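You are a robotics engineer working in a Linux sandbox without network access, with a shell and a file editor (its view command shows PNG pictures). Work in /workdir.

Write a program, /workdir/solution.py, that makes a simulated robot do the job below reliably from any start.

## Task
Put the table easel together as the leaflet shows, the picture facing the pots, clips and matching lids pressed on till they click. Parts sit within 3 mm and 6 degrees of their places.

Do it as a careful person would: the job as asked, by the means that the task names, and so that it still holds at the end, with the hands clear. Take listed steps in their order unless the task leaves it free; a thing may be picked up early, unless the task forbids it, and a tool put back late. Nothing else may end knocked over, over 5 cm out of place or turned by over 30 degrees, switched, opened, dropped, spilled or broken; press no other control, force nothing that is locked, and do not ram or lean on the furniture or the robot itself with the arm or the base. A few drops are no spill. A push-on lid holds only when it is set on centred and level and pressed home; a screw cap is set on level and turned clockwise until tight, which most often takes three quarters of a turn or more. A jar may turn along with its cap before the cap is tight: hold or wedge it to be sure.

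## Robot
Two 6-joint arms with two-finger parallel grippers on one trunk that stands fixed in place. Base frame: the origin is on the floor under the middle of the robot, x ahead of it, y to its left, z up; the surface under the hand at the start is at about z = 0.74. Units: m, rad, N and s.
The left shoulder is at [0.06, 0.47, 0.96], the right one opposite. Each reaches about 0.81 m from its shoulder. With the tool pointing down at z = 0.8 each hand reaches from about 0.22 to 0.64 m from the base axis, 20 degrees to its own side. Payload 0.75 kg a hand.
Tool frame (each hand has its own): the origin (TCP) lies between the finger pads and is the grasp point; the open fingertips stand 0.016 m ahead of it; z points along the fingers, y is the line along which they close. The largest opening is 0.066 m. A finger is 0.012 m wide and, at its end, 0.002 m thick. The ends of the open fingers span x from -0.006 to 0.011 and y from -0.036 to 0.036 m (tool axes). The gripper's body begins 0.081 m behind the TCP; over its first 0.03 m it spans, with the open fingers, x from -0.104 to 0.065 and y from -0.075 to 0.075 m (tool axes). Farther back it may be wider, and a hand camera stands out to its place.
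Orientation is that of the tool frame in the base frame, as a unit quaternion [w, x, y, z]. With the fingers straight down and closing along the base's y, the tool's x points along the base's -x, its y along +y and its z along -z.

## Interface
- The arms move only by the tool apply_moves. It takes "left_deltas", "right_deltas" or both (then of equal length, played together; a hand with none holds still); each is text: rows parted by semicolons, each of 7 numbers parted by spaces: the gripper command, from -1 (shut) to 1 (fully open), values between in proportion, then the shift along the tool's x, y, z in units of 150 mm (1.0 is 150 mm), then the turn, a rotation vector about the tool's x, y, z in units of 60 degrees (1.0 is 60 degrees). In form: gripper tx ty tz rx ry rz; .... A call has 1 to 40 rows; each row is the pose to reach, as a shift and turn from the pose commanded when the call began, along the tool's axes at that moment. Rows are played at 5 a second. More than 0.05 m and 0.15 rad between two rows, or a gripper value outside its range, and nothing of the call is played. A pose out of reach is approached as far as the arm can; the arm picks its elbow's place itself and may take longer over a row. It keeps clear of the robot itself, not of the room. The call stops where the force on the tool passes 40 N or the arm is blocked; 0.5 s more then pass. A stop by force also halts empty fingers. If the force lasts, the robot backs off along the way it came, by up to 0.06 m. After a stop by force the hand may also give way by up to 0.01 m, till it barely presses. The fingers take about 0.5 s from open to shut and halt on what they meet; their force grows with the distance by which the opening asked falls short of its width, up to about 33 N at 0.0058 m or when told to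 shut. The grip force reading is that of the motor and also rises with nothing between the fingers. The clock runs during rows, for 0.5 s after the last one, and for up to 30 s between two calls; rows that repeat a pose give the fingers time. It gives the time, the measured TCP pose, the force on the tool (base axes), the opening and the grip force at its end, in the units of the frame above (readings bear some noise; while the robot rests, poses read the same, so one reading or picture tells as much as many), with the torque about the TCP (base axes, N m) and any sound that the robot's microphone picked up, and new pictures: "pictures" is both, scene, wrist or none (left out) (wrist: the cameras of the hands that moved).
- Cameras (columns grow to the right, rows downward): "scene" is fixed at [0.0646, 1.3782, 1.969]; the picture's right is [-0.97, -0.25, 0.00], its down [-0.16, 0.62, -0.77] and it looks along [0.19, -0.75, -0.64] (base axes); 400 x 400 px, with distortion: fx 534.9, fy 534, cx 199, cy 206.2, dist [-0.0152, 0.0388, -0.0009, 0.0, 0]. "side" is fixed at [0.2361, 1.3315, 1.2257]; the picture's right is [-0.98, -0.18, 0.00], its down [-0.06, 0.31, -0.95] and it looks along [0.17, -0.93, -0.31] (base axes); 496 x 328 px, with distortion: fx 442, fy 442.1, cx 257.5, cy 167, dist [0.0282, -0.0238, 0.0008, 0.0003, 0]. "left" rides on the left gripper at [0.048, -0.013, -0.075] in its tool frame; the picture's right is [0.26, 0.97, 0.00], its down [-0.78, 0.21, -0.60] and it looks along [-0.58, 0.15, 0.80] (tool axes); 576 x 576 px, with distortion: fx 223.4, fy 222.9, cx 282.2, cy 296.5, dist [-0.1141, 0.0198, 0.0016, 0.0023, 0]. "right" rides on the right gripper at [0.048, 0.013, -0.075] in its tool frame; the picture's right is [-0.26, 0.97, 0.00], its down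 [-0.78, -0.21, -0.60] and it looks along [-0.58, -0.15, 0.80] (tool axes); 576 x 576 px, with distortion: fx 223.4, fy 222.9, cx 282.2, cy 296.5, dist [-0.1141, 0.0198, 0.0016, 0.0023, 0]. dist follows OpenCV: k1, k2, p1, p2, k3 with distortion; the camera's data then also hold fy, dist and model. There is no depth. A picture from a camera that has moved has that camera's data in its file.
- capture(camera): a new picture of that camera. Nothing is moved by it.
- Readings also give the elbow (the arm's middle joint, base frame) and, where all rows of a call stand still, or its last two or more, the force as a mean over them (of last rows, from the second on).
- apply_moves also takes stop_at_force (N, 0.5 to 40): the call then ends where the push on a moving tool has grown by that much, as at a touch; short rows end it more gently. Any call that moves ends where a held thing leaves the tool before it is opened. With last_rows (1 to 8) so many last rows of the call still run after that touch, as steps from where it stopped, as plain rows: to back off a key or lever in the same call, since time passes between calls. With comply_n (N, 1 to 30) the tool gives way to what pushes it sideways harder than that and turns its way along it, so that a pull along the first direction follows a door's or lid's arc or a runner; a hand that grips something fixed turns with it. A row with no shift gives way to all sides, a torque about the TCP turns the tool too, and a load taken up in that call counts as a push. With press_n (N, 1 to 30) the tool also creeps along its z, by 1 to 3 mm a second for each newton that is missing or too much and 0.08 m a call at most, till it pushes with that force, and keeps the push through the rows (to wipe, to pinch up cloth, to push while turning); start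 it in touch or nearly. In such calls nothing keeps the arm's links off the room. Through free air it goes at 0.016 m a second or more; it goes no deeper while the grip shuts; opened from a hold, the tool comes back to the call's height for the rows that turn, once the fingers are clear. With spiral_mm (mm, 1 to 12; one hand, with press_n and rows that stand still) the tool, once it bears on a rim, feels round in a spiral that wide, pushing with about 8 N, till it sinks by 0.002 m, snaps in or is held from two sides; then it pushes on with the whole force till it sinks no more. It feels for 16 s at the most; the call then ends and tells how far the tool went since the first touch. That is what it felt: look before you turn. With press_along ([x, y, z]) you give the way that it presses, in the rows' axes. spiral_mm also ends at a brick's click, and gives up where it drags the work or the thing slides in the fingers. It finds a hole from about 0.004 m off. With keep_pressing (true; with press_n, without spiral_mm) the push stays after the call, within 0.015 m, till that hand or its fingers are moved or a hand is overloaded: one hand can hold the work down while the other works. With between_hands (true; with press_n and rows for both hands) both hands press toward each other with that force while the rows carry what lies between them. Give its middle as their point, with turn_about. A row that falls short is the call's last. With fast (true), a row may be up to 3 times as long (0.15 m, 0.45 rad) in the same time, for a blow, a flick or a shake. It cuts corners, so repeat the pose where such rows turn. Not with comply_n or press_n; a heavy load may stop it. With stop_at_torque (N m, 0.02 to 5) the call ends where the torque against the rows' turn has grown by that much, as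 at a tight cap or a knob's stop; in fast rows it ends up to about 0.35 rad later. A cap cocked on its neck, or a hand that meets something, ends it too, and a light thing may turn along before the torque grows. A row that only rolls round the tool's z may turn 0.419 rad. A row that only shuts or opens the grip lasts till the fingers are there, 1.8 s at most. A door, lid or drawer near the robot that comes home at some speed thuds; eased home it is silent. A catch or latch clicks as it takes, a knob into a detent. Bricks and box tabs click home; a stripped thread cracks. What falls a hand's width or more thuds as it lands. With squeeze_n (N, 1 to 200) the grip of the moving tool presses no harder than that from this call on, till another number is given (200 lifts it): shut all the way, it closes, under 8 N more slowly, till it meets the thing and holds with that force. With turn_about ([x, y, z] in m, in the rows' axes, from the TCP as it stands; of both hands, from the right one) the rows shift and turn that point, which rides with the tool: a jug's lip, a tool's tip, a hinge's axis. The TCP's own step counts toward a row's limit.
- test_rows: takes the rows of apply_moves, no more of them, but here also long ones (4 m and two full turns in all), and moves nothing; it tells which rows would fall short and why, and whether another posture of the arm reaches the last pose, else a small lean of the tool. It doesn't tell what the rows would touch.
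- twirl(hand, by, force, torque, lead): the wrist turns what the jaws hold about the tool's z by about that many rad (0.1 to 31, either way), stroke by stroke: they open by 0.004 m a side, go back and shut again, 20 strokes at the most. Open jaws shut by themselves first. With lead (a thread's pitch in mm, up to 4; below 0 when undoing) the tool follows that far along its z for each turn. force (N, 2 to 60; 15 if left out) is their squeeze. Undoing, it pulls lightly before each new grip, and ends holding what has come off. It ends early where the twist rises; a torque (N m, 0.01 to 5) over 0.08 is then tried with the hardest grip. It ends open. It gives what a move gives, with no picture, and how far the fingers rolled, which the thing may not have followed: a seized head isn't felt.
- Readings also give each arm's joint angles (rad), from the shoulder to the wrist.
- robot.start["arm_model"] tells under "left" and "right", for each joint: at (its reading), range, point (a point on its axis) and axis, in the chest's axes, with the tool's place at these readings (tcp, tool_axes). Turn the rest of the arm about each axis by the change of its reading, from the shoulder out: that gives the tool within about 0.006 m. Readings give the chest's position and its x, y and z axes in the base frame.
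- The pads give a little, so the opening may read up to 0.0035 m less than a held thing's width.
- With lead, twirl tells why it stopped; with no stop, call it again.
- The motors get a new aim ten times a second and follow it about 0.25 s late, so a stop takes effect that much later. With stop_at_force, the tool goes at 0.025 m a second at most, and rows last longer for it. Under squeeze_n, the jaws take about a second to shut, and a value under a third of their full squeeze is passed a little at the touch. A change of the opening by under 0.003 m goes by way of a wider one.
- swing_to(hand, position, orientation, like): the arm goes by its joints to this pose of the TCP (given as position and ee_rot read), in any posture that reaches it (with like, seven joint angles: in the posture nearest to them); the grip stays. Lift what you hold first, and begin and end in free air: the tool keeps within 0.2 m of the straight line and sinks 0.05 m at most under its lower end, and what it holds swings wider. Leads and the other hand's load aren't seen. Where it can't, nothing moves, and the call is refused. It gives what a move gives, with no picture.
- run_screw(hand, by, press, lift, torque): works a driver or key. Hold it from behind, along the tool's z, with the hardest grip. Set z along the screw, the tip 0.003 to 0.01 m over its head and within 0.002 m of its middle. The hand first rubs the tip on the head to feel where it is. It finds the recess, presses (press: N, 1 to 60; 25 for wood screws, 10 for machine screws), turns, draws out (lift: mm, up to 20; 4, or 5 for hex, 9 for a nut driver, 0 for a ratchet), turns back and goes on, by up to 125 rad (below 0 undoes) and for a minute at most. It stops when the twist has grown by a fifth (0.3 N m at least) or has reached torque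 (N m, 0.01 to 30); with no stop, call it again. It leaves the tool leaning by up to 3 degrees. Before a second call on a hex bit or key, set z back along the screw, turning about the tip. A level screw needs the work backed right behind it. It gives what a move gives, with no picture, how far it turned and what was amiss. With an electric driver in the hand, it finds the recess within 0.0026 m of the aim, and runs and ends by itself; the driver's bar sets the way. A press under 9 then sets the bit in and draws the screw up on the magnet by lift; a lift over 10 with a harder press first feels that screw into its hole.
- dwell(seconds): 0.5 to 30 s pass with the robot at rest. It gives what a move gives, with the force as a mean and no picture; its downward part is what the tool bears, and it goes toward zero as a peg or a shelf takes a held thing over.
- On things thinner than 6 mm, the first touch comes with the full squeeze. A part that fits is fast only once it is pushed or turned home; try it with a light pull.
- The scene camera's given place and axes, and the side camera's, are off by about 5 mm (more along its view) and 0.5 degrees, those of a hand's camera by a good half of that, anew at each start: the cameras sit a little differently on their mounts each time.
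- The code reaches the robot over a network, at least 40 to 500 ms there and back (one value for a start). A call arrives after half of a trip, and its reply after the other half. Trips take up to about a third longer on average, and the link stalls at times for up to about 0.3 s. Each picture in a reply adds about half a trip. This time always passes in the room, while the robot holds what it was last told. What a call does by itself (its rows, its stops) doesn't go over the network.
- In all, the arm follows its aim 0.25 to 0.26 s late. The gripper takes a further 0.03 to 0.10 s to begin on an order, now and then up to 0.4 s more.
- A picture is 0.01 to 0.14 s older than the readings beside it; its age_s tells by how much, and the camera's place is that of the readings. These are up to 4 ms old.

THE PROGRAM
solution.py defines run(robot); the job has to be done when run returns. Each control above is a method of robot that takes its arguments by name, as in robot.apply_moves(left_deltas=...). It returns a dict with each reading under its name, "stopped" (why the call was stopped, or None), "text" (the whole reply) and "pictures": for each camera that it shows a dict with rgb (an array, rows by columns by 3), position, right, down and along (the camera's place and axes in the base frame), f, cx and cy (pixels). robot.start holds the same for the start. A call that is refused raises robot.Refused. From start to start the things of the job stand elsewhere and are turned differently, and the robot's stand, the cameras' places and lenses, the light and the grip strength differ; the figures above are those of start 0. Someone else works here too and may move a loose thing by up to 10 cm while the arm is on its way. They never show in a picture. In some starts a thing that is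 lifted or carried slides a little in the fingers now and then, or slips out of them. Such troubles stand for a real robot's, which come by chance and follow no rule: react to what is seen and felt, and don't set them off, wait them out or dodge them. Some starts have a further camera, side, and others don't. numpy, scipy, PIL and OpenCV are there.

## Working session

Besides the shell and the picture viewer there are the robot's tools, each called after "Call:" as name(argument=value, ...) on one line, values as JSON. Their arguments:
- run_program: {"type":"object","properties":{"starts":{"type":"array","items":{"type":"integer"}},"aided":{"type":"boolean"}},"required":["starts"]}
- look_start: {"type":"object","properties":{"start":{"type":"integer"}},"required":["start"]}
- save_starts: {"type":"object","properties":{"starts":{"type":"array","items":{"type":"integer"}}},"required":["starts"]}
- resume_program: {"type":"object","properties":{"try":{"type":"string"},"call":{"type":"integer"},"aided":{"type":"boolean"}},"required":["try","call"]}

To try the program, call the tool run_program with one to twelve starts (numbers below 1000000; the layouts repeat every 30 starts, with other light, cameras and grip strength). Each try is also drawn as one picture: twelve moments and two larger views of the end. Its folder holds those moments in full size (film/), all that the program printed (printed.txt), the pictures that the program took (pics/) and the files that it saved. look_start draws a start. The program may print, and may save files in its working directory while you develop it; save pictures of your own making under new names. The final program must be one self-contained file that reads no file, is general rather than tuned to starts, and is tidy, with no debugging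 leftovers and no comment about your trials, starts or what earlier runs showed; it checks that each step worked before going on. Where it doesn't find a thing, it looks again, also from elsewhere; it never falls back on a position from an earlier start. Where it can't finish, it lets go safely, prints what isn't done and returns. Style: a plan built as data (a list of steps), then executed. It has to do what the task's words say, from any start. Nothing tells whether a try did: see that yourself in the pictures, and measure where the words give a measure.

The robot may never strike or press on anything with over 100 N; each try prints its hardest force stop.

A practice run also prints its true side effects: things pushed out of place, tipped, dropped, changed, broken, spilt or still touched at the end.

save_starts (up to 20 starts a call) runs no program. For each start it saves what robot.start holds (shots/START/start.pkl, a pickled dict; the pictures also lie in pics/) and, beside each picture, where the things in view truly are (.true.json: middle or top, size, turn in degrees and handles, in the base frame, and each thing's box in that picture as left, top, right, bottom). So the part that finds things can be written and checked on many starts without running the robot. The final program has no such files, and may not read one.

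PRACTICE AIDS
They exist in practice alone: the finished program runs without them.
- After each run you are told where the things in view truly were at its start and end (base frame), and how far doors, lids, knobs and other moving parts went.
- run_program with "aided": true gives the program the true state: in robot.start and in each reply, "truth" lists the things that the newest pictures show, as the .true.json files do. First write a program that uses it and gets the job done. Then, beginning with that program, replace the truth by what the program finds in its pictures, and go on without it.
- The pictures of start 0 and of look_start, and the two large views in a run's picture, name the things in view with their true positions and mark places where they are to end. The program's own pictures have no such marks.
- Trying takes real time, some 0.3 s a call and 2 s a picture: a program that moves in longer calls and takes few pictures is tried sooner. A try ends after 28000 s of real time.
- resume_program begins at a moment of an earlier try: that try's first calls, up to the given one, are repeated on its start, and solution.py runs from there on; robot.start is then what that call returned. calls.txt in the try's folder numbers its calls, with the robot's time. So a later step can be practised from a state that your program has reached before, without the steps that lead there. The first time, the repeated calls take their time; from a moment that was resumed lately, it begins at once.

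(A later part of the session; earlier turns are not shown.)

```bash
cd /workdir && cat src/g_arm.py src/h_room.py
```

```text
# ---------------------------------------------------------------- an arm

CALIBRATION_SPREAD = np.r_[np.array([1, 0.7, 0.7, 2.5, 2.5, 2.5]) * DEG, 1e-6, 0.02, 0.02, 0.03, 0.03, 1e-6,
                           spread([6, 6, 3], 0.2), spread(0.5, 0.3)]


class Arm(Chain):
    """An arm with its calibration. Poses are true ones, as far as the calibration knows."""

    def __init__(self, robot, name):
        super().__init__(1 if name == 'left' else -1)
        self.robot, self.name = robot, name
        self.calibration = np.zeros(len(CALIBRATION_SPREAD))
        self.trim = np.eye(4)  # what the last pictures added to the calibration, good for poses nearby
        self.opening, self.load, self.blue, self.sure = OPEN, None, TABLE_BLUE, False
        self.note(robot.start)
        self.command = self.tool(self.q)
        self.given_mount = self.mount = inv(self.tool(self.q)) @ self.given_camera(robot.start['pictures'][name])

    @staticmethod
    def given_camera(picture):
        return frame(picture['position'], picture['right'], picture['down'], picture['along'])

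    def note(self, reply):
        self.q = np.delete(reply[self.name + '_joint angles'], 2)
        self.width = reply[self.name + '_width']
        self.force = np.array(reply[self.name + '_ft_force'])
        self.text = reply['text']
        return reply

    def bent(self, q, calibration):
        return q + calibration[:6] + calibration[6:12] * self.levers(q)

    def stand(self, calibration):
        return self.trim @ pose(self.shoulder) @ pose(calibration[12:15], calibration[15:18]) @ pose(-self.shoulder)

    def true(self, q, calibration=None):
        calibration = self.calibration if calibration is None else calibration
        return self.stand(calibration) @ self.tool(self.bent(q, calibration))

    def camera(self, q, calibration=None):
        calibration = self.calibration if calibration is None else calibration
        return self.true(q, calibration) @ pose(calibration[18:21], calibration[21:]) @ self.mount

    @property
    def T(self):
        return self.true(self.q)

    def solve(self, T):
        """The readings at which the tool is truly at T."""
        bent = self.joints(inv(self.stand(self.calibration)) @ T)
        q = bent - self.calibration[:6]
        return q + bent - self.bent(q, self.calibration)

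    def ease(self, T):
        """How far within reach and the joints' limits poses are (m; negative beyond), and their joint angles."""
        q = self.solve(T)
        limits = np.minimum(q - LOWEST, HIGHEST - q).min(-1)
        stretch = np.maximum(self.stretch(self.tool(q)), self.stretch(inv(self.stand(self.calibration)) @ T))
        return np.minimum(REACH - stretch, limits * 0.1), q

    def balls(self, q, width=None):
        """Centres and radii of balls that fill the gripper and the forearm."""
        hand = hand_balls(self.width if width is None else width)
        _, forearm, _, tool = self.links(self.bent(q, self.calibration))
        stand = self.stand(self.calibration)
        centres = [apply(stand @ tool, hand[..., :3]), apply(stand @ forearm, np.outer([0, 0.07, 0.13, 0.19, 0.25], Z))]
        return np.concatenate(centres, -2), np.r_[hand.reshape(-1, *hand.shape[-2:])[0, :, 3], np.full(5, 0.042)]

    def swing(self, q):
        """Goes to joint angles in free air; unlike rows, this does not depend on the pose last commanded."""
        q = q - self.rest_offset(q, 0)
        T = self.tool(q)
        self.note(self.robot.swing_to(hand=self.name, position=T[:3, 3].tolist(), like=np.insert(q, 2, 0).tolist(),
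                                      orientation=np.roll(Rotation.from_matrix(T[:3, :3]).as_quat(), 1).tolist()))
        self.command, self.sure = T, True

    def settle(self):
        """In free air, makes sure again of the pose last commanded."""
        if not self.sure:
            self.swing(self.q)

    def play(self, commands, **options):
        """Plays commanded tool poses as rows. Returns why it was stopped, if it was."""
        for first in range(0, len(commands), 40):
            chunk = commands[first:first + 40]
            steps = twist_to(np.eye(4), inv(self.command) @ chunk) / np.repeat([0.15, np.pi / 3], 3)
            rows = ';'.join(' '.join('%.6f' % value for value in [2 * self.opening / OPEN - 1, *step]) for step in steps)
            reply = self.note(self.robot.apply_moves(**{self.name + '_deltas': rows}, **options))
            self.command = self.tool(self.q) if reply['stopped'] else chunk[-1]
            if reply['stopped']:
                self.sure = False
                return reply['stopped']

    def follow(self, path, **options):
        """Goes through joint angles, commanding ahead of each by what the joints will trail."""
        aims = path - self.rest_offset(path, np.clip(np.diff(np.vstack([self.q, path]), axis=0) / 0.002, -1, 1))
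        commands, last = [], self.joints(self.command)
        for aim in aims:
            distance, angle = apart(self.tool(last), self.tool(aim))
            commands.extend(np.linspace(last, aim, int(max(distance / 0.047, angle / 0.145)) + 2)[1:])
            last = aim
        return self.play(self.tool(np.array(commands)), **options)

    def between(self, start, end, step=0.04):
        """Joint angles evenly from start (left out) to end, with the tool moving about a step each time."""
        poses = self.tool(np.linspace(start, end, 9))
        distance, angle = apart(poses[:-1], poses[1:])
        return np.linspace(start, end, int(max(8 * distance.max(), 2.5 * angle.max(), 0.2 * abs(end - start).max()) / step) + 2)[1:]

    def line(self, T, step=0.02, **options):
        """Moves the tool straight to a pose."""
        twist = twist_to(self.T, T)
        count = int(max(norm(twist[:3]), norm(twist[3:]) * 0.2) / step) + 1
        return self.follow(self.solve(nudge(self.T, np.outer(np.arange(1, count + 1) / count, twist))), **options)

    def fingers(self, opening, **options):
        self.opening = min(opening, OPEN)
        return self.play(self.tool(self.q - self.rest_offset(self.q, 0))[None], **options)

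    def look(self, other):
        picture = self.robot.capture(camera=self.name)['pictures'][self.name]
        self.q = self.joints(self.given_camera(picture) @ inv(self.given_mount))
        view = View(picture)
        view.arm, view.q, view.hands = self, self.q, [(arm, arm.q, arm.width) for arm in (self, other)]
        return self.place(view)

    def place(self, view):
        """Gives a picture of this arm's its pose as now calibrated, and masks out this hand and the other arm."""
        view.T, view.blue, view.free[:] = self.camera(view.q), self.blue, 1
        view.free[int(0.84 * view.size[1]):] = 0
        for (arm, q, width), sign in itertools.product(view.hands, (-1, 1)):
            for part in finger(sign, width):
                view.hide(apply(arm.true(q), part))
        other, q, width = view.hands[1]
        centres, radii = other.balls(q, width)
        view.hide_balls(centres[radii > 0], radii[radii > 0])
        return view

    def find_blue(self, views):
        """Learns how this camera shows the table: as the bluer half of what lies in the middle."""
        rgb = np.vstack([view.colours(GRID[40:120:2, 50:270:2])[0] for view in views]).astype(float)
        blueness = (rgb[:, 2] - rgb[:, 0]) / (rgb.sum(1) + 30)
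        self.blue = np.median(rgb[blueness >= np.median(blueness)], 0)

    def find_camera(self, views):
        """Corrects the camera's place on the hand from where its pictures show the open fingertips."""
        shifts = []
        for view in views:
            bare = copy.copy(view)
            bare.T, bare.free = self.mount, np.ones_like(view.free)
            tips = match([bare], [(FINGERTIPS, np.eye(4))], spread(3.5, 0.01))
            shifts.append(Sighting(bare, FINGERTIPS, tips, spread(3.5, 0.01)).T[:3, 3])
        self.mount = shifted(self.mount, -np.median(shifts, 0))


# ---------------------------------------------------------------- moving among the things

MARGIN = 0.022  # kept from all things while travelling
BACK = 0.06  # how far from a thing the hand begins to reach for it
PLAY = 0.006  # the least gap between an open finger and the thing


def aimed(place, heading, lean, roll):
    """A tool pose that leans from straight down toward a heading (degrees)."""
    return pose(place) @ spin(Z, heading * DEG) @ spin(Y, np.pi - lean * DEG) @ spin(Z, roll * DEG)


class Room:
    """The two arms and the things on the table, and ways for an arm to get about without touching any."""

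    def __init__(self, robot):
        self.robot, self.arms, self.things = robot, [Arm(robot, 'right'), Arm(robot, 'left')], []
        self.unknown = []

    def other(self, arm):
        return self.arms[arm is self.arms[0]]

    def all(self, *kinds):
        return [thing for thing in self.things if thing.kind in kinds]

    def solids(self, *without):
        return [TABLE_TOP, *TRUNK, *self.unknown, *[solid for thing in self.things if thing not in without for solid in thing.boxes()]]

    def space(self, arm, q, solids, width=None):
        """For joint angles, how far the arm and its load stay from the solids and from the other arm."""
        centres, radii = arm.balls(q, width)
        others, other_radii = self.other(arm).balls(self.other(arm).q)
        if arm.load:
            centres = np.concatenate([centres, apply(arm.true(q) @ arm.load.relative, arm.load.kind.skin)], 1)
            radii = np.r_[radii, np.zeros(len(arm.load.kind.skin))]
        least = clearance(centres, radii, solids)
        near = norm(centres - others.mean(0), axis=2).min(1) < 0.45
        gaps = cdist(centres[near, ::2].reshape(-1, 3), others[::2]) - other_radii[::2]
        least[near] = np.minimum(least[near], (gaps.min(1).reshape(-1, len(radii[::2])) - radii[::2]).min(1, initial=1) - 0.02)
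        return least

    def route(self, arm, goal):
        """Joint angles to pass through on a short, free way to the goal; None if none is found."""
        ends, solids = np.array([arm.q, goal]), self.solids(arm.load)
        tools, space = arm.true(ends), self.space(arm, ends, solids)
        tilt = lambda q: np.arccos(np.clip((arm.true(q) @ arm.load.relative)[:, 2, 2], -1, 1))

        def free(q):
            away = norm(arm.true(q)[:, None, :3, 3] - tools[:, :3, 3], axis=2)
            roomy = self.space(arm, q, solids) >= np.minimum(MARGIN, (space - np.maximum(0.15 * space, MM) + 0.2 * away).min(1))
            return roomy & (tilt(q) < tilt(ends).max() + 20 * DEG) if arm.load and arm.load.kind in POTS.values() else roomy

        for count in (0, 40, 120, 300):
            share = RANDOM.uniform(-0.4, 1.4, (count, 1)).clip(0, 1)
            vias = np.concatenate([arm.true(ends[0] + share * (ends[1] - ends[0])), nudge(tools[0], share * twist_to(*tools))]) if count else tools[:0]
            scatter = RANDOM.normal(size=(len(vias), 6)) * spread(count / 3, count / 15) * RANDOM.random((len(vias), 1))
            scatter[:, 2] = RANDOM.uniform(0.01, 0.25, len(vias))
            scatter[:, :3] -= vias[:, :3, 2] * RANDOM.uniform(-0.08, 0.08, (len(vias), 1)).clip(0)
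            ease, q = arm.ease(nudge(vias, scatter)) if count else (np.zeros(0), ends[:0])
            nodes = np.vstack([ends, q[ease > 0][free(q[ease > 0])]]) if (ease > 0).any() else ends
            costs = cdist(*[nodes * [0.5, 0.5, 0.4, 0.25, 0.3, 0.25]] * 2) + 0.05
            checked = set()
            while len(checked) < 10 + count:
                lengths, previous = dijkstra(costs, indices=1, return_predecessors=True)
                if lengths[0] == np.inf:
                    break
                chain = [0]
                while chain[-1] != 1:
                    chain.append(previous[chain[-1]])
                for i, j in set(zip(chain, chain[1:])) - checked:
                    checked.add((i, j))
                    if not free(arm.between(nodes[i], nodes[j], 0.015)).all():
                        costs[i, j] = costs[j, i] = np.inf
                        break
                else:
                    return nodes[chain]

    def travel(self, arm, goal, nodes=None):
        """Goes to joint angles by a free way."""
        arm.trim = np.eye(4)
        arm.settle()
        nodes = self.route(arm, goal) if nodes is None else nodes
        if nodes is None:
            raise Trouble(f'the {arm.name} arm finds no free way')
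        legs = [np.vstack([arm.between(start, end), end]) for start, end in zip(nodes, nodes[1:])]
        stopped = arm.follow(np.vstack(legs)[:-1])
        if stopped or abs(arm.q - goal).max() > 0.1:
            raise Trouble(f'the {arm.name} arm was held up: {stopped}')

    def viewpoints(self, arm, points, ranges, without=(), liking=lambda directions: 0):
        """Joint angles from which the arm's camera shows these points well, best first."""
        middle = points.mean(0)
        azimuth, elevation, distance = [a.ravel() for a in np.meshgrid(np.arange(0, 360, 15) * DEG, np.arange(15, 90, 14) * DEG, ranges)]
        sights = spin(Z, azimuth) @ spin(Y, np.pi / 2 + elevation)
        eyes = middle - sights[:, :3, 2] * distance[:, None]
        cameras = shifted(sights, eyes)[:, None] @ spin(Z, np.arange(0, 360, 20) * DEG) @ spin(X, -28 * DEG)
        ease, q = arm.ease(cameras @ inv(arm.mount))
        usable = np.nonzero(ease > 0.005)
        space = np.full(ease.shape, -1.0)
        space[usable] = self.space(arm, q[usable], self.solids(arm.load), OPEN)
        merits = np.where(space > MARGIN, np.minimum(space, 0.035) * 5 + np.minimum(ease, 0.03) * 3 - 0.06 * abs(q - arm.q).max(-1), -9)
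        centres, radii = self.other(arm).balls(self.other(arm).q)
        found = []
        for k in np.flatnonzero(merits.max(1) > -9):
            rays = points - eyes[k]
            along = np.clip((centres - eyes[k]) @ rays.T / dot(rays, rays), 0, 1)
            hidden = (norm(centres[:, None] - eyes[k] - along[..., None] * rays, axis=2) < radii[:, None] + 3 * MM).any(0)
            for shape, T in blockers_of(thing for thing in self.things if thing not in without):
                local = apply(inv(T), np.vstack([eyes[k], points]))
                hidden |= shape.hides(local[0], local[1:])
            merit = merits[k].max() + 1.5 * (1 - hidden.mean()) - 0.5 * np.log(distance[k]) + liking(-sights[k, :3, 2])
            found.append((merit, k, q[k, merits[k].argmax()]))
        return [q for *_, q in sorted(found, reverse=True)]

    def visit(self, arm, choices):
        """Goes to the first of some joint angles that can be got to; False if none can."""
        for q in choices[:4]:
            nodes = self.route(arm, q)
            if nodes is not None:
                self.travel(arm, q, nodes)
                return True
        return False

    def holds(self, arm, kind, T, rise, solids, grips=slice(None)):
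        """How much room and reach (m; none if negative) each grip leaves for a thing at T, under each of its symmetries.

        The hand comes or goes open along its fingers, and shut along `rise`."""
        tools = (T @ kind.symmetries)[:, None] @ kind.grips[grips]
        ease, q = arm.ease(np.array([tools, tools @ pose(-Z * BACK / 2), tools @ pose(-Z * BACK), shifted(tools, rise)]))
        merits = np.minimum(ease.min(0) / 2, 0.012)
        own = [] if kind is BASE else Thing(kind, T).boxes()
        for k in range(4):
            usable = np.nonzero(merits > 0)
            if len(usable[0]):
                centres, radii = arm.balls(q[k][usable], kind.widths[grips][usable[1]] + 2 * PLAY)
                space = np.minimum(clearance(centres, radii, solids, 0.015), 3 * clearance(centres, radii, own[:9 * (k < 3)], 0.005))
                merits[usable] = np.minimum(merits[usable], space - MM)
        return merits
```

```bash
cd /workdir && cat src/i_scene.py src/j_plan.py; cat off.py mkscenes.py t6.py
```

```text
# ---------------------------------------------------------------- knowing where things are

SWEEP = [((0.55, -0.42, 1.04), 10, 20, 0), ((0.52, -0.22, 1.0), 100, 25, -30), ((0.5, -0.16, 1.06), 10, 25, 0),
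         ((0.42, -0.05, 1.0), 45, 25, 75), ((0.33, -0.08, 1.06), 10, 5, 0), ((0.3, -0.06, 0.99), 10, 38, -70),
         ((0.36, -0.24, 0.99), 60, 40, 10), ((0.33, -0.45, 1.06), 0, 5, 0)]
UNSEEN = [box(200, 1100, -800, 800, 0, 915), box(690, 1100, -500, 500, 0, 1005)]
INVENTORY = [[BASE, LEAFLET, SIDE, SIDE], [BLOCK, PICTURE], [RAIL, RAIL, REST, *POTS.values(), *LIDS.values(), CLIP, CLIP]]
FIXTURES = (LEAFLET, BLOCK, REST)


class Scene(Room):
    """The room as the hand cameras show it."""

    def look(self, arm):
        return arm.look(self.other(arm))

    def blockers(self, *without):
        return blockers_of(thing for thing in self.things if thing not in without)

    def on_table(self, points):
        i, j = np.moveaxis(np.clip(np.rint((points - GRID[0, 0])[..., :2] / CELL).astype(int), 0, np.subtract(self.table.shape, 1)), -1, 0)
        return self.table[i, j]

    def overview(self, arm, number):
        place, heading, lean, roll = SWEEP[number]
        return arm.solve(aimed(np.multiply(place, [1, -arm.side, 1]), -arm.side * heading, lean, -arm.side * roll))

    def park(self, arm):
        if abs(arm.q - self.overview(arm, -1)).max() > 0.1:
            self.travel(arm, self.overview(arm, -1))

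    def sweep(self):
        """Pictures of the whole table from both hands, which end parked."""
        views = []
        self.park(self.arms[1])
        for arm in self.arms:
            for q in [self.overview(arm, number) for number in range(len(SWEEP))]:
                if self.space(arm, q[None], self.solids(arm.load))[0] > MARGIN and self.visit(arm, [q]):
                    views.append(self.look(arm))
        return views

    def glance(self, places):
        """Pictures of some places from whichever hand gets a good view, each from a side chosen by chance."""
        views = []
        for place in places:
            arm, side = self.arms[int(place[1] + RANDOM.normal() * 0.08 > 0)], unit(RANDOM.normal(size=3) * [1, 1, 0] + Z * 1.5)
            self.park(self.other(arm))
            points = place + np.insert(circle(0, 0, 0.04, 8), 2, 0.02, axis=1)
            if not arm.load and self.visit(arm, self.viewpoints(arm, points, [0.22, 0.3], liking=lambda sight: sight @ side)):
                views.append(self.look(arm))
        return views

    def survey(self):
        """Calibrates the arms and finds everything."""
        self.unknown = UNSEEN
        for arm in self.arms:
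            arm.swing(self.overview(arm, -1))
        views = self.sweep()
        for arm in self.arms:
            own = [view for view in views if view.arm is arm]
            arm.find_camera(own)
            arm.find_blue(own)
        for _ in range(3):
            if self.calibrate([view.arm.place(view) for view in views]):
                break
            views += self.glance([(x, y, TABLE) for x in (0.4, 0.55) for y in (-0.12, 0, 0.12)])
        else:
            raise Trouble('the base was not found')
        self.table = Evidence(views).table()
        self.read_rings(views)
        self.take_stock(views)
        self.unknown = []

    def calibrate(self, views):
        """Finds the base, and fits both arms to how their pictures show it. False if too few do."""
        def sightings(T, sd):
            found = [Sighting(view, BASE, match([view], [(BASE, T)], sd) @ T, sd) for view in views]
            return [sighting.weigh(spread(0.7, 0.12)) for sighting in found if sighting.quality > 0.78 and sighting.count > 60]

        def misfits(x):
            calibration = dict(zip(self.arms, x.reshape(-1)[6:].reshape(2, -1)))
            return [seen.misfit(seen.view.arm.camera(seen.view.q, calibration[seen.view.arm]), nudge(T, x[0])) for seen in good]

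        for _, guess in Evidence(views, area=Evidence(views).table()).guesses(BASE)[:3]:
            good, T = max([(sightings(T, spread([25, 25, 12], 3.5)), T) for T in ways_round(BASE, guess)], key=lambda found: len(found[0]))
            if min(sum(seen.view.arm is arm for seen in good) for arm in self.arms) >= 3:
                for again in (True, False):
                    x = adjust(np.r_[spread([50, 50, 0.01], [0.01, 0.01, 10]), CALIBRATION_SPREAD, CALIBRATION_SPREAD].reshape(-1, 6), misfits)
                    T = nudge(T, x[0])
                    for arm, calibration in zip(self.arms, x[1:].reshape(2, -1)):
                        arm.calibration = calibration
                    views = [view.arm.place(view) for view in views]
                    good = sightings(T, spread(3, 0.6)) if again else good
                self.base = Thing(BASE, T)
                self.things = [self.base]
                return True
        return False

    def read_rings(self, views):
        """Which colour the ring round each well has."""
        ring = lambda x: np.insert(circle(x, -67.5, 25), 2, 20, axis=1) * MM
        agreement = lambda order: sum(painted(views, colour, self.base.T, ring(x), Z) for colour, x in zip(order, WELLS))
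        self.wells = dict(zip(max(itertools.permutations(PAINTS), key=agreement), WELLS))

    def confirm(self, thing, views, sd):
        """Whether the pictures show a thing about where it is thought to be; if so, its pose is brought up to date."""
        blockers = self.blockers(thing)
        views = clearest(views, thing.kind, thing.T, blockers)
        T, quality, _ = locate(views, thing.kind, thing.T, sd, blockers) if views else (thing.T, 0, 0)
        if quality > 0.55:
            thing.T = T
        return quality > 0.55

    def take_stock(self, views):
        """Checks all loose things against the pictures and searches for those that are missing, if need be from elsewhere."""
        doubtful = [thing for thing in self.things if thing.carrier is None and not self.confirm(thing, views, spread(3, 1.5))]
        self.things = [thing for thing in self.things if thing not in doubtful]
        for attempt in range(4):
            missing = []
            for kinds in INVENTORY:
                evidence = Evidence(views, self.things, self.table)
                for number, kind in enumerate(kinds):
                    if len(self.all(kind)) <= kinds[:number].count(kind):
                        found = evidence.find(kind)
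                        if found and kind is BASE:
                            self.base.T, found = found.T, self.base
                        (self.things if found else missing).append(found or kind)
            if not set(missing) - set(FIXTURES if attempt else ()):
                return
            self.unknown = UNSEEN if set(missing) & {LEAFLET, SIDE, PICTURE} else []
            views = views[-16:] + self.glance(self.hiding_places(views, doubtful))
            self.unknown = []
        print('not found:', ', '.join(kind.name for kind in missing))

    def hiding_places(self, views, doubtful, count=5):
        """Where things were lost, and where the pictures show the least of the bare table."""
        gaps = cv2.blur((1 - Evidence(views, self.things, self.table).of('blue', 0)) * self.table, (9, 9))
        for thing in self.things:
            gaps[distances(GRID + Z * 0.005, thing.boxes()[0]) < 0.012] = 0
        gaps *= np.min([norm(GRID - arm.shoulder, axis=2) for arm in self.arms], 0) < 0.76
        places = [apply(thing.T, thing.kind.shape.middle)[0] * [1, 1, 0] + Z * TABLE for thing in doubtful[:2]]
        while len(places) < count:
            places.append(GRID.reshape(-1, 3)[(gaps * RANDOM.uniform(0.5, 1, gaps.shape)).argmax()])
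            gaps[norm(GRID - places[-1], axis=2) < 0.08] = 0
        return sorted(places, key=lambda place: place[1])


# ---------------------------------------------------------------- the leaflet's steps

@dataclass(eq=False)
class Step:
    """One part to be fitted. Poses are in the base's frame, points in the part's."""
    name: str
    kind: Kind
    place: np.ndarray  # where the part ends
    depth: float  # how far it goes in, along its own z
    joints: list  # the points at which it meets what bears it (mm)
    force: float  # what presses it home (N)
    on: tuple = ()  # the steps whose parts bear it; the base if none
    entry: np.ndarray = None  # where it is set down, if it then settles into its place by itself
    part: Thing = None

    def __post_init__(self):
        self.entry = self.place if self.entry is None else self.entry
        self.joints = np.array(self.joints) * MM


def at(x, y, z, lean=0):
    return pose(np.array([x, y, z]) * MM, -X * lean * DEG)


def leaflet_steps(wells):
    """The plan, for wells whose rings have these colours."""
    sides = [Step(f'{hand} side', SIDE, at(x, 28.9, 7), 0.013, [(0, -13, 0), (0, 40, 0)], 20) for hand, x in (('left', -90), ('right', 90))]
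    rails = [Step(f'{level} rail', RAIL, place, 0.022, [(-90, 0, 0), (90, 0, 0)], 20, on=sides)
             for level, place in (('top', at(0, 59.35, 137.8)), ('lower', at(0, -13.65, 21.7)))]
    picture = Step('picture', PICTURE, at(0, -0.6, 44.6, 15), 0.012, [(-90, 0, 0), (90, 0, 0)], 0, on=sides, entry=at(0, -2.2, 44.2, 7))
    clips = [Step(f'{hand} clip', CLIP, picture.place @ at(x, 0, 127), 0.021, [(-15, 0, 0), (15, 0, 0)], 20, on=[picture])
             for hand, x in (('left', -60.15), ('right', 60.15))]
    pots = [Step(f'{colour} pot', POTS[colour], at(x, -67.5, 8), 0.012, [(0, 0, 0)], 0) for colour, x in wells.items()]
    lids = [Step(f'{colour} lid', LIDS[colour], pot.place @ at(0, 0, 35.2), 0.009, [(0, 0, 0)], 20, on=[pot])
            for colour, pot in zip(wells, pots)]
    return [*sides, *rails, picture, *clips, *pots, *lids]


def way_out(thing):
    """How a thing is lifted clear of whatever it stands in."""
    return Z * (0.04 if thing.kind in (SIDE, PICTURE, RAIL) else 0.03)


def way_in(step, T):
    """From a part's place to where it hovers."""
    return T[:3, 2] * (step.depth + HOVER)


HOVER = 0.016


# ---------------------------------------------------------------- where the base should stand

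class Sites:
    """Poses of the base on a lattice, with the ways between them and how well each suits the steps to come."""

    def __init__(self, scene, steps):
        self.scene, self.steps, base = scene, steps, scene.base.T
        near = lambda here, low, high: here + 0.02 * np.arange(min(0, int((low - here) / 0.02)), max(0, int((high - here) / 0.02)) + 1)
        x, y, turn = np.meshgrid(near(base[0, 3], 0.3, 0.66), near(base[1, 3], -0.22, 0.22), np.arange(36) * 10 * DEG, indexing='ij')
        self.shape = x.shape
        self.poses = pose(np.c_[x.ravel(), y.ravel(), np.full(x.size, TABLE)], np.outer(turn + yaw_of(base), Z))
        self.here = np.argmin(np.add(*apart(self.poses, base)))
        self.loose = [thing for thing in scene.things if thing.carrier is None and thing.kind not in (BASE, SIDE, PICTURE, *FIXTURES)]
        self.gaps = np.array([self.gap(thing) for thing in self.loose]).reshape(-1, x.size)
        fixed = [self.gap(thing) for thing in scene.things if thing.carrier is None and thing not in [scene.base, *self.loose]]
        corners = apply(self.poses, np.insert(rectangle(-110, 110, -85, 85), 2, 0, axis=1) * MM)
        self.room = np.where(scene.on_table(corners).all(1), np.min(fixed, 0, initial=0.05), -1)
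        self.costs, self.previous = self.ways()

    def gap(self, thing):
        points = apply(thing.T, thing.kind.skin if thing.kind is not LEAFLET else thing.kind.skin[thing.kind.skin[:, 2] < 0.1])
        points = np.unique(np.round(points * [1, 1, 0] / 0.004), axis=0) * 0.004 + Z * (TABLE + 0.01)
        return np.concatenate([distances(apply(inv(poses), points), (BASE.boxes[0][0], BASE.boxes[0][1] + Z, 0)).min(1)
                               for poses in np.array_split(self.poses, 12)])

    def spare_reach(self, arm, tools):
        """For each pose of the base, by how much the arm reaches the handiest of some tool poses in the base's frame."""
        wrists = np.unique(np.round(apply(tools, -Z[None] * HAND).reshape(-1, 3) / 0.012), axis=0) * 0.012
        return REACH - cdist(apply(inv(self.poses), arm.shoulder[None])[:, 0], wrists).min(1, initial=9)

    def ways(self):
        """What it costs to slide the base to each pose, in moves, and from where it comes."""
        held = np.max([self.spare_reach(arm, BASE.grips) for arm in self.scene.arms], 0) > 0.02
        usable = (self.room > min(0.012, self.room[self.here] - MM)) & held
        usable[self.here] = True
        number, crowded = np.arange(len(self.poses)).reshape(self.shape), self.gaps < np.minimum(0.012, self.gaps[:, [self.here]] - MM)
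        edges = []
        for move in set(itertools.product((-1, 0, 1), repeat=3)) - {(0, 0, 0)}:
            inner = tuple(slice(max(0, -step), size - max(0, step)) for step, size in zip(move[:2], self.shape))
            start, end = number[inner].ravel(), np.roll(number, np.negative(move), (0, 1, 2))[inner].ravel()
            start, end = start[usable[start] & usable[end]], end[usable[start] & usable[end]]
            cost = norm(np.multiply(move, (0.04, 0.04, 0.05))) * (1 + 2 * np.exp(-self.room[end] / 0.015))
            edges.append((cost + 0.5 * (crowded[:, end] & ~crowded[:, start]).sum(0) + 0.5 * (start == self.here), start, end))
        cost, start, end = (np.concatenate(column) for column in zip(*edges))
        return dijkstra(csr_matrix((cost, (start, end)), (number.size,) * 2), indices=self.here, return_predecessors=True)

    def built(self, base, count):
        """The solids of the easel, standing at a pose, when so many of the steps to come are done."""
        done = [(thing.kind, thing.relative) for thing in self.scene.things if thing.carrier is self.scene.base]
        parts = [(BASE, np.eye(4)), *done, *[(step.kind, step.place) for step in self.steps[:count]]]
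        return [solid for kind, T in parts for solid in Thing(kind, base @ T).boxes()]

    def best(self):
        """The way, as poses, to where the base suits the steps best for the least trouble."""
        scene, costs = self.scene, self.costs.copy()
        fixtures = [TABLE_TOP, *TRUNK, *[solid for thing in scene.all(*FIXTURES) for solid in thing.boxes()]]
        takes = {(arm, kind): np.any([scene.holds(arm, kind, thing.T, way_out(thing), fixtures, kind.fitting).max(0) > 0
                                      for thing in scene.all(kind) if thing.carrier is None], 0)
                 for arm in scene.arms for kind in {step.kind for step in self.steps}}
        for count, step in enumerate(self.steps):
            kind = step.kind
            tools = (step.entry @ kind.symmetries[::1 + kind.round])[:, None] @ kind.grips[kind.fitting]
            hands = hand_balls(np.broadcast_to(kind.widths[kind.fitting] + 2 * PLAY, tools.shape[:2]).ravel())
            solids = [shifted_solid for shifted_solid in self.built(np.eye(4), count)] + [box(-900, 900, -900, 900, -99, 0)]
            roomy = clearance(apply(tools.reshape(-1, 4, 4), hands[..., :3]), hands[0, :, 3], solids).reshape(tools.shape[:2]) > 0.004
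            tools = shifted(tools, way_in(step, step.entry))
            strain = lambda arm, grips: 3 * np.exp(np.minimum(-self.spare_reach(arm, tools[roomy & grips]) / 0.012, 5))
            detour = 4 if kind in (SIDE, PICTURE) else 0.8
            costs += np.min([[strain(arm, takes[arm, kind]), strain(arm, True) + detour] for arm in scene.arms], (0, 1))
        tried = []
        for _ in range(8):
            site = costs.argmin()
            if costs[site] == np.inf:
                break
            penalty = self.awkwardness(self.poses[site], takes)
            tried.append((costs[site] + penalty, site))
            costs[np.add(*np.multiply(apart(self.poses, self.poses[site]), [[1], [0.12]])) < 0.03] = np.inf
            if min(tried)[0] < costs.min() + 0.2:
                break
        way = [min(tried)[1]]
        self.total = min(tried)[0], len(tried)  # DEV
        while way[0] != self.here:
            way.insert(0, self.previous[way[0]])
        return self.poses[way]

    def awkwardness(self, base, takes):
        """What a close look at the arms' postures and at what stands around adds to a pose's cost."""
        scene, total = self.scene, 0
        for count, step in enumerate(self.steps):
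            if not step.kind.round:
                later = [*FIXTURES, *{SIDE, PICTURE} & {later.kind for later in self.steps[count + 1:]}]
                solids = [TABLE_TOP, *TRUNK, *self.built(base, count)]
                solids += [solid for thing in scene.all(*later) if thing.carrier is None for solid in thing.boxes()]
                T = base @ step.entry
                merits = {arm: scene.holds(arm, step.kind, T, way_in(step, T), solids, step.kind.fitting).max(0) for arm in scene.arms}
                direct = max(merits[arm][takes[arm, step.kind]].max(initial=-1) for arm in scene.arms)
                anyhow = max(merits[arm].max() for arm in scene.arms)
                total += 20 if anyhow <= 0 else (4 if step.kind in (SIDE, PICTURE) else 0.5) if direct <= 0 else np.exp(-direct / 0.002)
        return total


from core import *
import pickle,glob,json,time,types
from mont import mont
import layouts
STARTS=[0,2,5,7,9,13,18,19,21,26,28,29]
def load(s,run='012'):
    d=f'/workdir/runs/{run}_start{s}'; st,out=pickle.load(open(d+'/survey.pkl','rb'))
    robot=types.SimpleNamespace(start=st); arms={h:Arm(robot,h) for h in('right','left')}
    files=[f for f in sorted(glob.glob(d+'/pics/*.png')) if '/000_' not in f]; V=[]
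    for f,(h,q,qa,qo) in zip(files,out):
        P=dict(st['pictures'][h]); P['rgb']=cv2.imread(f)[...,::-1].copy(); v=View(P); v.T=arms[h].camera(q); v.arm,v.q,v.width,v.qo=arms[h],q,.0659,qo; V.append(v)
    return arms,V
def truth(s):
    out=[]
    for t in layouts.truth(s%30):
        n=t['name']; c=n.split()[0]
        k={'easel base':BASE,'green easel side':SIDE,'orange cross rail':RAIL,'picture board':PICTURE,'black picture clip':CLIP,'slotted rest':REST,'slotted block':BLOCK,'easel leaflet':LEAFLET}.get(n) or (LIDS if 'lid' in n else POTS)[c]
        R=spin(Z,t['yaw']*DEG)
        if k is RAIL and t['tilt']==90: R=R@spin(X,np.pi/2)
        out.append(Thing(k,pose(t['centre'])@R@pose(-k.shape.middle)))
    return out
def draw(v,items,w=400,g=.8,pad=12,full=False):
    P=np.vstack([v.outline(k.shape,T,(),2)[1] for k,T in items])
    lo,s=(np.zeros(2,int),576) if full or not len(P) else (np.maximum(P.min(0)-pad,0).astype(int),None)
    s=s or int((P.max(0)+pad-lo).max())
    im=255*(v.rgb[...,::-1]/255.)**g; im[v.free==0]*=[1,.8,.8]; im=im[lo[1]:lo[1]+s,lo[0]:lo[0]+s].astype(np.uint8); k=w/s; im=cv2.resize(im,None,fx=k,fy=k,interpolation=cv2.INTER_CUBIC if k>1 else cv2.INTER_AREA)
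    for u in P: cv2.circle(im,tuple(np.round(((u-lo+.5)*k-.5)*4).astype(int)),3,(255,0,255),-1,cv2.LINE_AA,2)
    return im
def loadcal(s):
    arms,V=load(s); res=pickle.load(open('/workdir/cal012.pkl','rb'))[s]
    for h,a in arms.items(): a.mount,a.calibration=res[h]
    for v in V:
        a=v.arm; v.T=a.camera(v.q); v.free[485:]=0
        for sg in(-1,1):
            for p in finger(sg,.0659): v.hide(apply(a.true(v.q),p))
    for a in arms.values():
        c=np.vstack([v.colours(GRID[40:120:2,50:270:2])[0] for v in V if v.arm is a]).astype(float); b=(c[:,2]-c[:,0])/(c.sum(1)+30); blue=np.median(c[b>np.median(b)],0)
        for v in V:
            if v.arm is a: v.blue=blue
    return arms,V
# offline scenes for planning: truth + detections where truth lacks things
from off import *
from dev import *
import os
os.makedirs('scenes',exist_ok=True)
for s in range(30):
    st,_=pickle.load(open('/workdir/runs/012_start0/survey.pkl','rb')); S=Scene(types.SimpleNamespace(start=st)); S.things=truth(s); S.base=S.all(BASE)[0]; S.wells=dict(zip(PAINTS,WELLS))
    S.table=(GRID[...,0]>.23)&(abs(GRID[...,1])<.6)
    if not S.all(REST): S.things.append(Thing(REST,S.all(PICTURE)[0].T@pose((0,-.052,-.014))))
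    if not S.all(BLOCK):
        a,b=S.all(SIDE); T=a.T.copy(); T[:3,3]=(a.T[:3,3]+b.T[:3,3])/2; S.things.append(Thing(BLOCK,T@pose((0,.0135,-.017))))
    if s in STARTS:
        arms,V=loadcal(s); S.table=Evidence(V).table(); S.things=[t for t in S.things if t.kind is not LEAFLET]; S.things.append(Evidence(V,[S.base],S.table).find(LEAFLET))
        print(s,'leaflet',S.things[-1].T[:2,3].round(2),round(yaw_of(S.things[-1].T)/DEG),'table front',GRID[S.table][:,0].min().round(3))
    elif not S.all(LEAFLET):
        far=max(apply(t.T,t.kind.skin)[:,0].max() for t in S.things if abs(t.T[1,3])<.25); S.things.append(Thing(LEAFLET,pose((far+.13,0,TABLE))@spin(Z,-np.pi/2)))
    for a in S.arms: a.q=S.overview(a,-1)
    if len(S.things)!=17: print(s,'has',len(S.things))
    save(S,f'scenes/{s}.pkl')
from dev import *
import sys,time
for s in map(int,sys.argv[1:]):
    S=restore(f'scenes/{s}.pkl'); t0=time.time(); st=leaflet_steps(S.wells); P=Sites(S,st); w=P.best()
    f=lambda T:'(%.2f %.2f %d)'%(T[0,3],T[1,3],yaw_of(T)/DEG)
    idx=[np.argmin(np.add(*apart(P.poses,T))) for T in w]
    print(s,f(w[0]),'->',f(w[-1]),len(w),'cost %.1f tries %d'%P.total,'move %.1f'%P.costs[idx[-1]],[t.kind.name for t,g in zip(P.loose,P.gaps) if g[idx].min()<min(.012,g[idx[0]]-MM)],round(time.time()-t0),flush=True)
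```

View /workdir/start0/pics/000_scene.png

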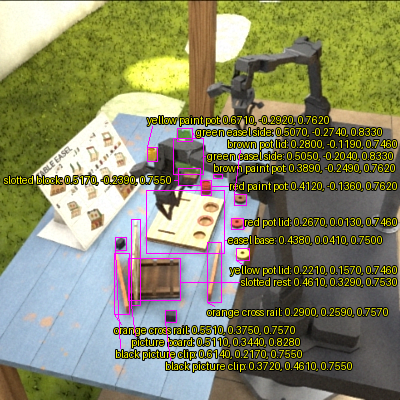

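View /workdir/v/lay.png

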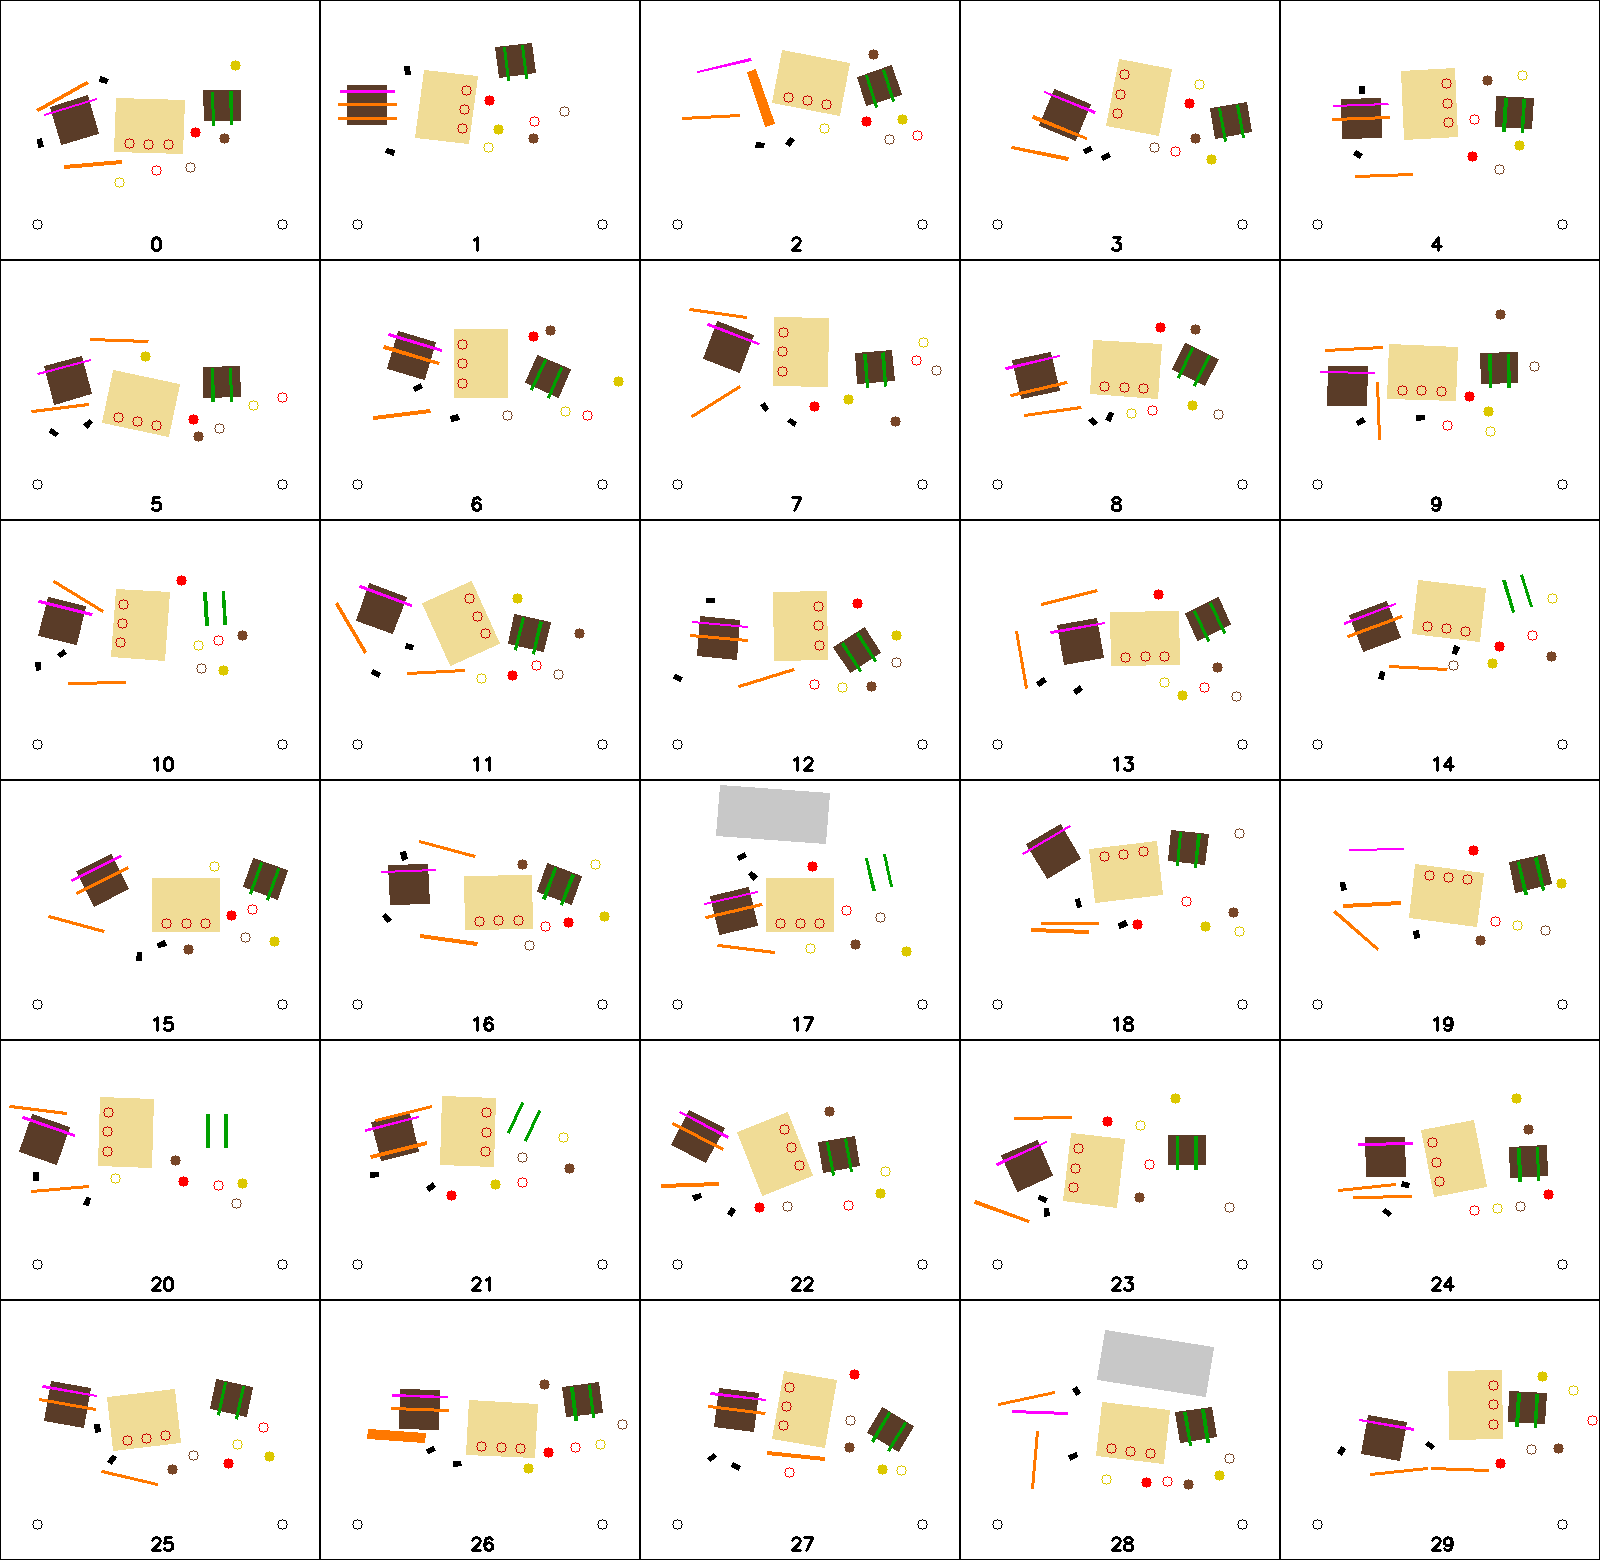

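```bash
cd /workdir && ls runs; ls runs/013_start1 runs/013_start1/pics | head -60; cat runs/013_start1/calls.txt | head -12 | cut -c1-300; cat layouts.py; cat mont.py
```

```text
003_start7
004_start0
005_start0
006_start0
007_start0
008_start1
008_start2
008_start3
008_start4
009_start0
010_start0
011_start0
012_start0
012_start13
012_start18
012_start19
012_start2
012_start21
012_start26
012_start28
012_start29
012_start5
012_start7
012_start9
013_start1
runs/013_start1:
calls.txt
film
film.png
pics
printed.txt
scene.pkl
solution.py

runs/013_start1/pics:
000_left.json
000_left.png
000_right.json
000_right.png
000_scene.json
000_scene.png
000_side.json
000_side.png
005_right.json
005_right.png
007_right.json
007_right.png
010_right.json
010_right.png
013_right.json
013_right.png
015_right.json
015_right.png
018_right.json
018_right.png
020_right.json
020_right.png
023_right.json
023_right.png
025_left.json
025_left.png
028_left.json
028_left.png
030_left.json
030_left.png
033_left.json
033_left.png
036_left.json
036_left.png
038_left.json
038_left.png
041_left.json
041_left.png
043_left.json
043_left.png
1 1.9 s swing_to
2 3.6 s swing_to
3 5.6 s apply_moves
4 5.9 s capture
5 10.4 s apply_moves
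6 10.9 s capture
7 15.5 s apply_moves
8 15.8 s capture
9 18.3 s apply_moves
10 18.6 s capture
11 21.0 s apply_moves
12 21.4 s capture
import json,pickle,numpy as np,cv2
def truth(s):
    T={}
    for c in ['scene','side','left','right']:
        try: t=json.load(open(f'shots/{s}/pics/000_{c}.true.json'))['things']
        except: continue
        for x in t: T[(x['name'],tuple(x['centre']))]=x
    return [T[k] for k in sorted(T)]
if __name__=='__main__':
  ims=[]
  col={'easel leaflet':(200,200,200),'easel base':(150,220,240),'green easel side':(0,160,0),'orange cross rail':(0,120,255),'picture board':(255,0,255),'slotted rest':(40,60,90),'slotted block':(40,60,90),'black picture clip':(0,0,0)}
  for s in range(30):
    im=np.full((260,320,3),255,np.uint8)
    P=lambda x,y:(int(160-y*260),int(240-x*260))
    for x in sorted(truth(s),key=lambda x:-x['size'][0]*x['size'][1]):
        c=x['centre'];a=np.radians(x['yaw']);sx,sy=x['size'][:2]
        if x['tilt']==90 and 'rail' in x['name']: sy=x['size'][2]
        n=x['name']
        cc=col.get(n) or {'yellow':(0,200,220),'red':(0,0,255),'brown':(40,70,120)}[n.split()[0]]
        if 'pot' in n:
            cv2.circle(im,P(*c[:2]),5,cc,-1 if 'lid' not in n else 1); 
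            if x['tilt']: print(s,x)
            continue
        pts=[P(c[0]+u*sx/2*np.cos(a)-v*sy/2*np.sin(a),c[1]+u*sx/2*np.sin(a)+v*sy/2*np.cos(a)) for u,v in[(1,1),(1,-1),(-1,-1),(-1,1)]]
        cv2.fillPoly(im,[np.array(pts)],cc)
        if x['tilt']: print(s,x['name'],x['centre'],x['yaw'],x['tilt'])
        if n=='easel base':
            for k in(-1,0,1): cv2.circle(im,P(c[0]+0.07*np.sin(a)+k*.075*np.cos(a),c[1]-0.07*np.cos(a)+k*.075*np.sin(a)),5,(0,0,200),1)
    cv2.circle(im,P(.06,.47),5,(0,0,0));cv2.circle(im,P(.06,-.47),5,(0,0,0))
    cv2.putText(im,str(s),(150,250),0,.6,(0,0,0),2); cv2.rectangle(im,(0,0),(319,259),(0,0,0))
    ims.append(im)
  from mont import mont
  mont(ims,'v/lay.png',5)
import sys, cv2, numpy as np
def mont(files, out, cols, scale=1.0, crop=None):
    ims=[]
    for f in files:
        im=cv2.imread(f) if isinstance(f,str) else f
        if crop: im=im[crop[1]:crop[3],crop[0]:crop[2]]
        im=cv2.resize(im,None,fx=scale,fy=scale,interpolation=cv2.INTER_CUBIC if scale>1 else cv2.INTER_AREA)
        ims.append(im)
    h=max(i.shape[0] for i in ims); w=max(i.shape[1] for i in ims)
    rows=(len(ims)+cols-1)//cols
    M=np.zeros((rows*h,cols*w,3),np.uint8)
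    for k,i in enumerate(ims):
        M[(k//cols)*h:(k//cols)*h+i.shape[0],(k%cols)*w:(k%cols)*w+i.shape[1]]=i
    cv2.imwrite(out,M)
if __name__=='__main__':
    out=sys.argv[1]; cols=int(sys.argv[2]); sc=float(sys.argv[3]); fs=sys.argv[4:]
    crop=None
    if ',' in fs[0]: crop=[int(x) for x in fs[0].split(',')]; fs=fs[1:]
    mont(fs,out,cols,sc,crop)
```

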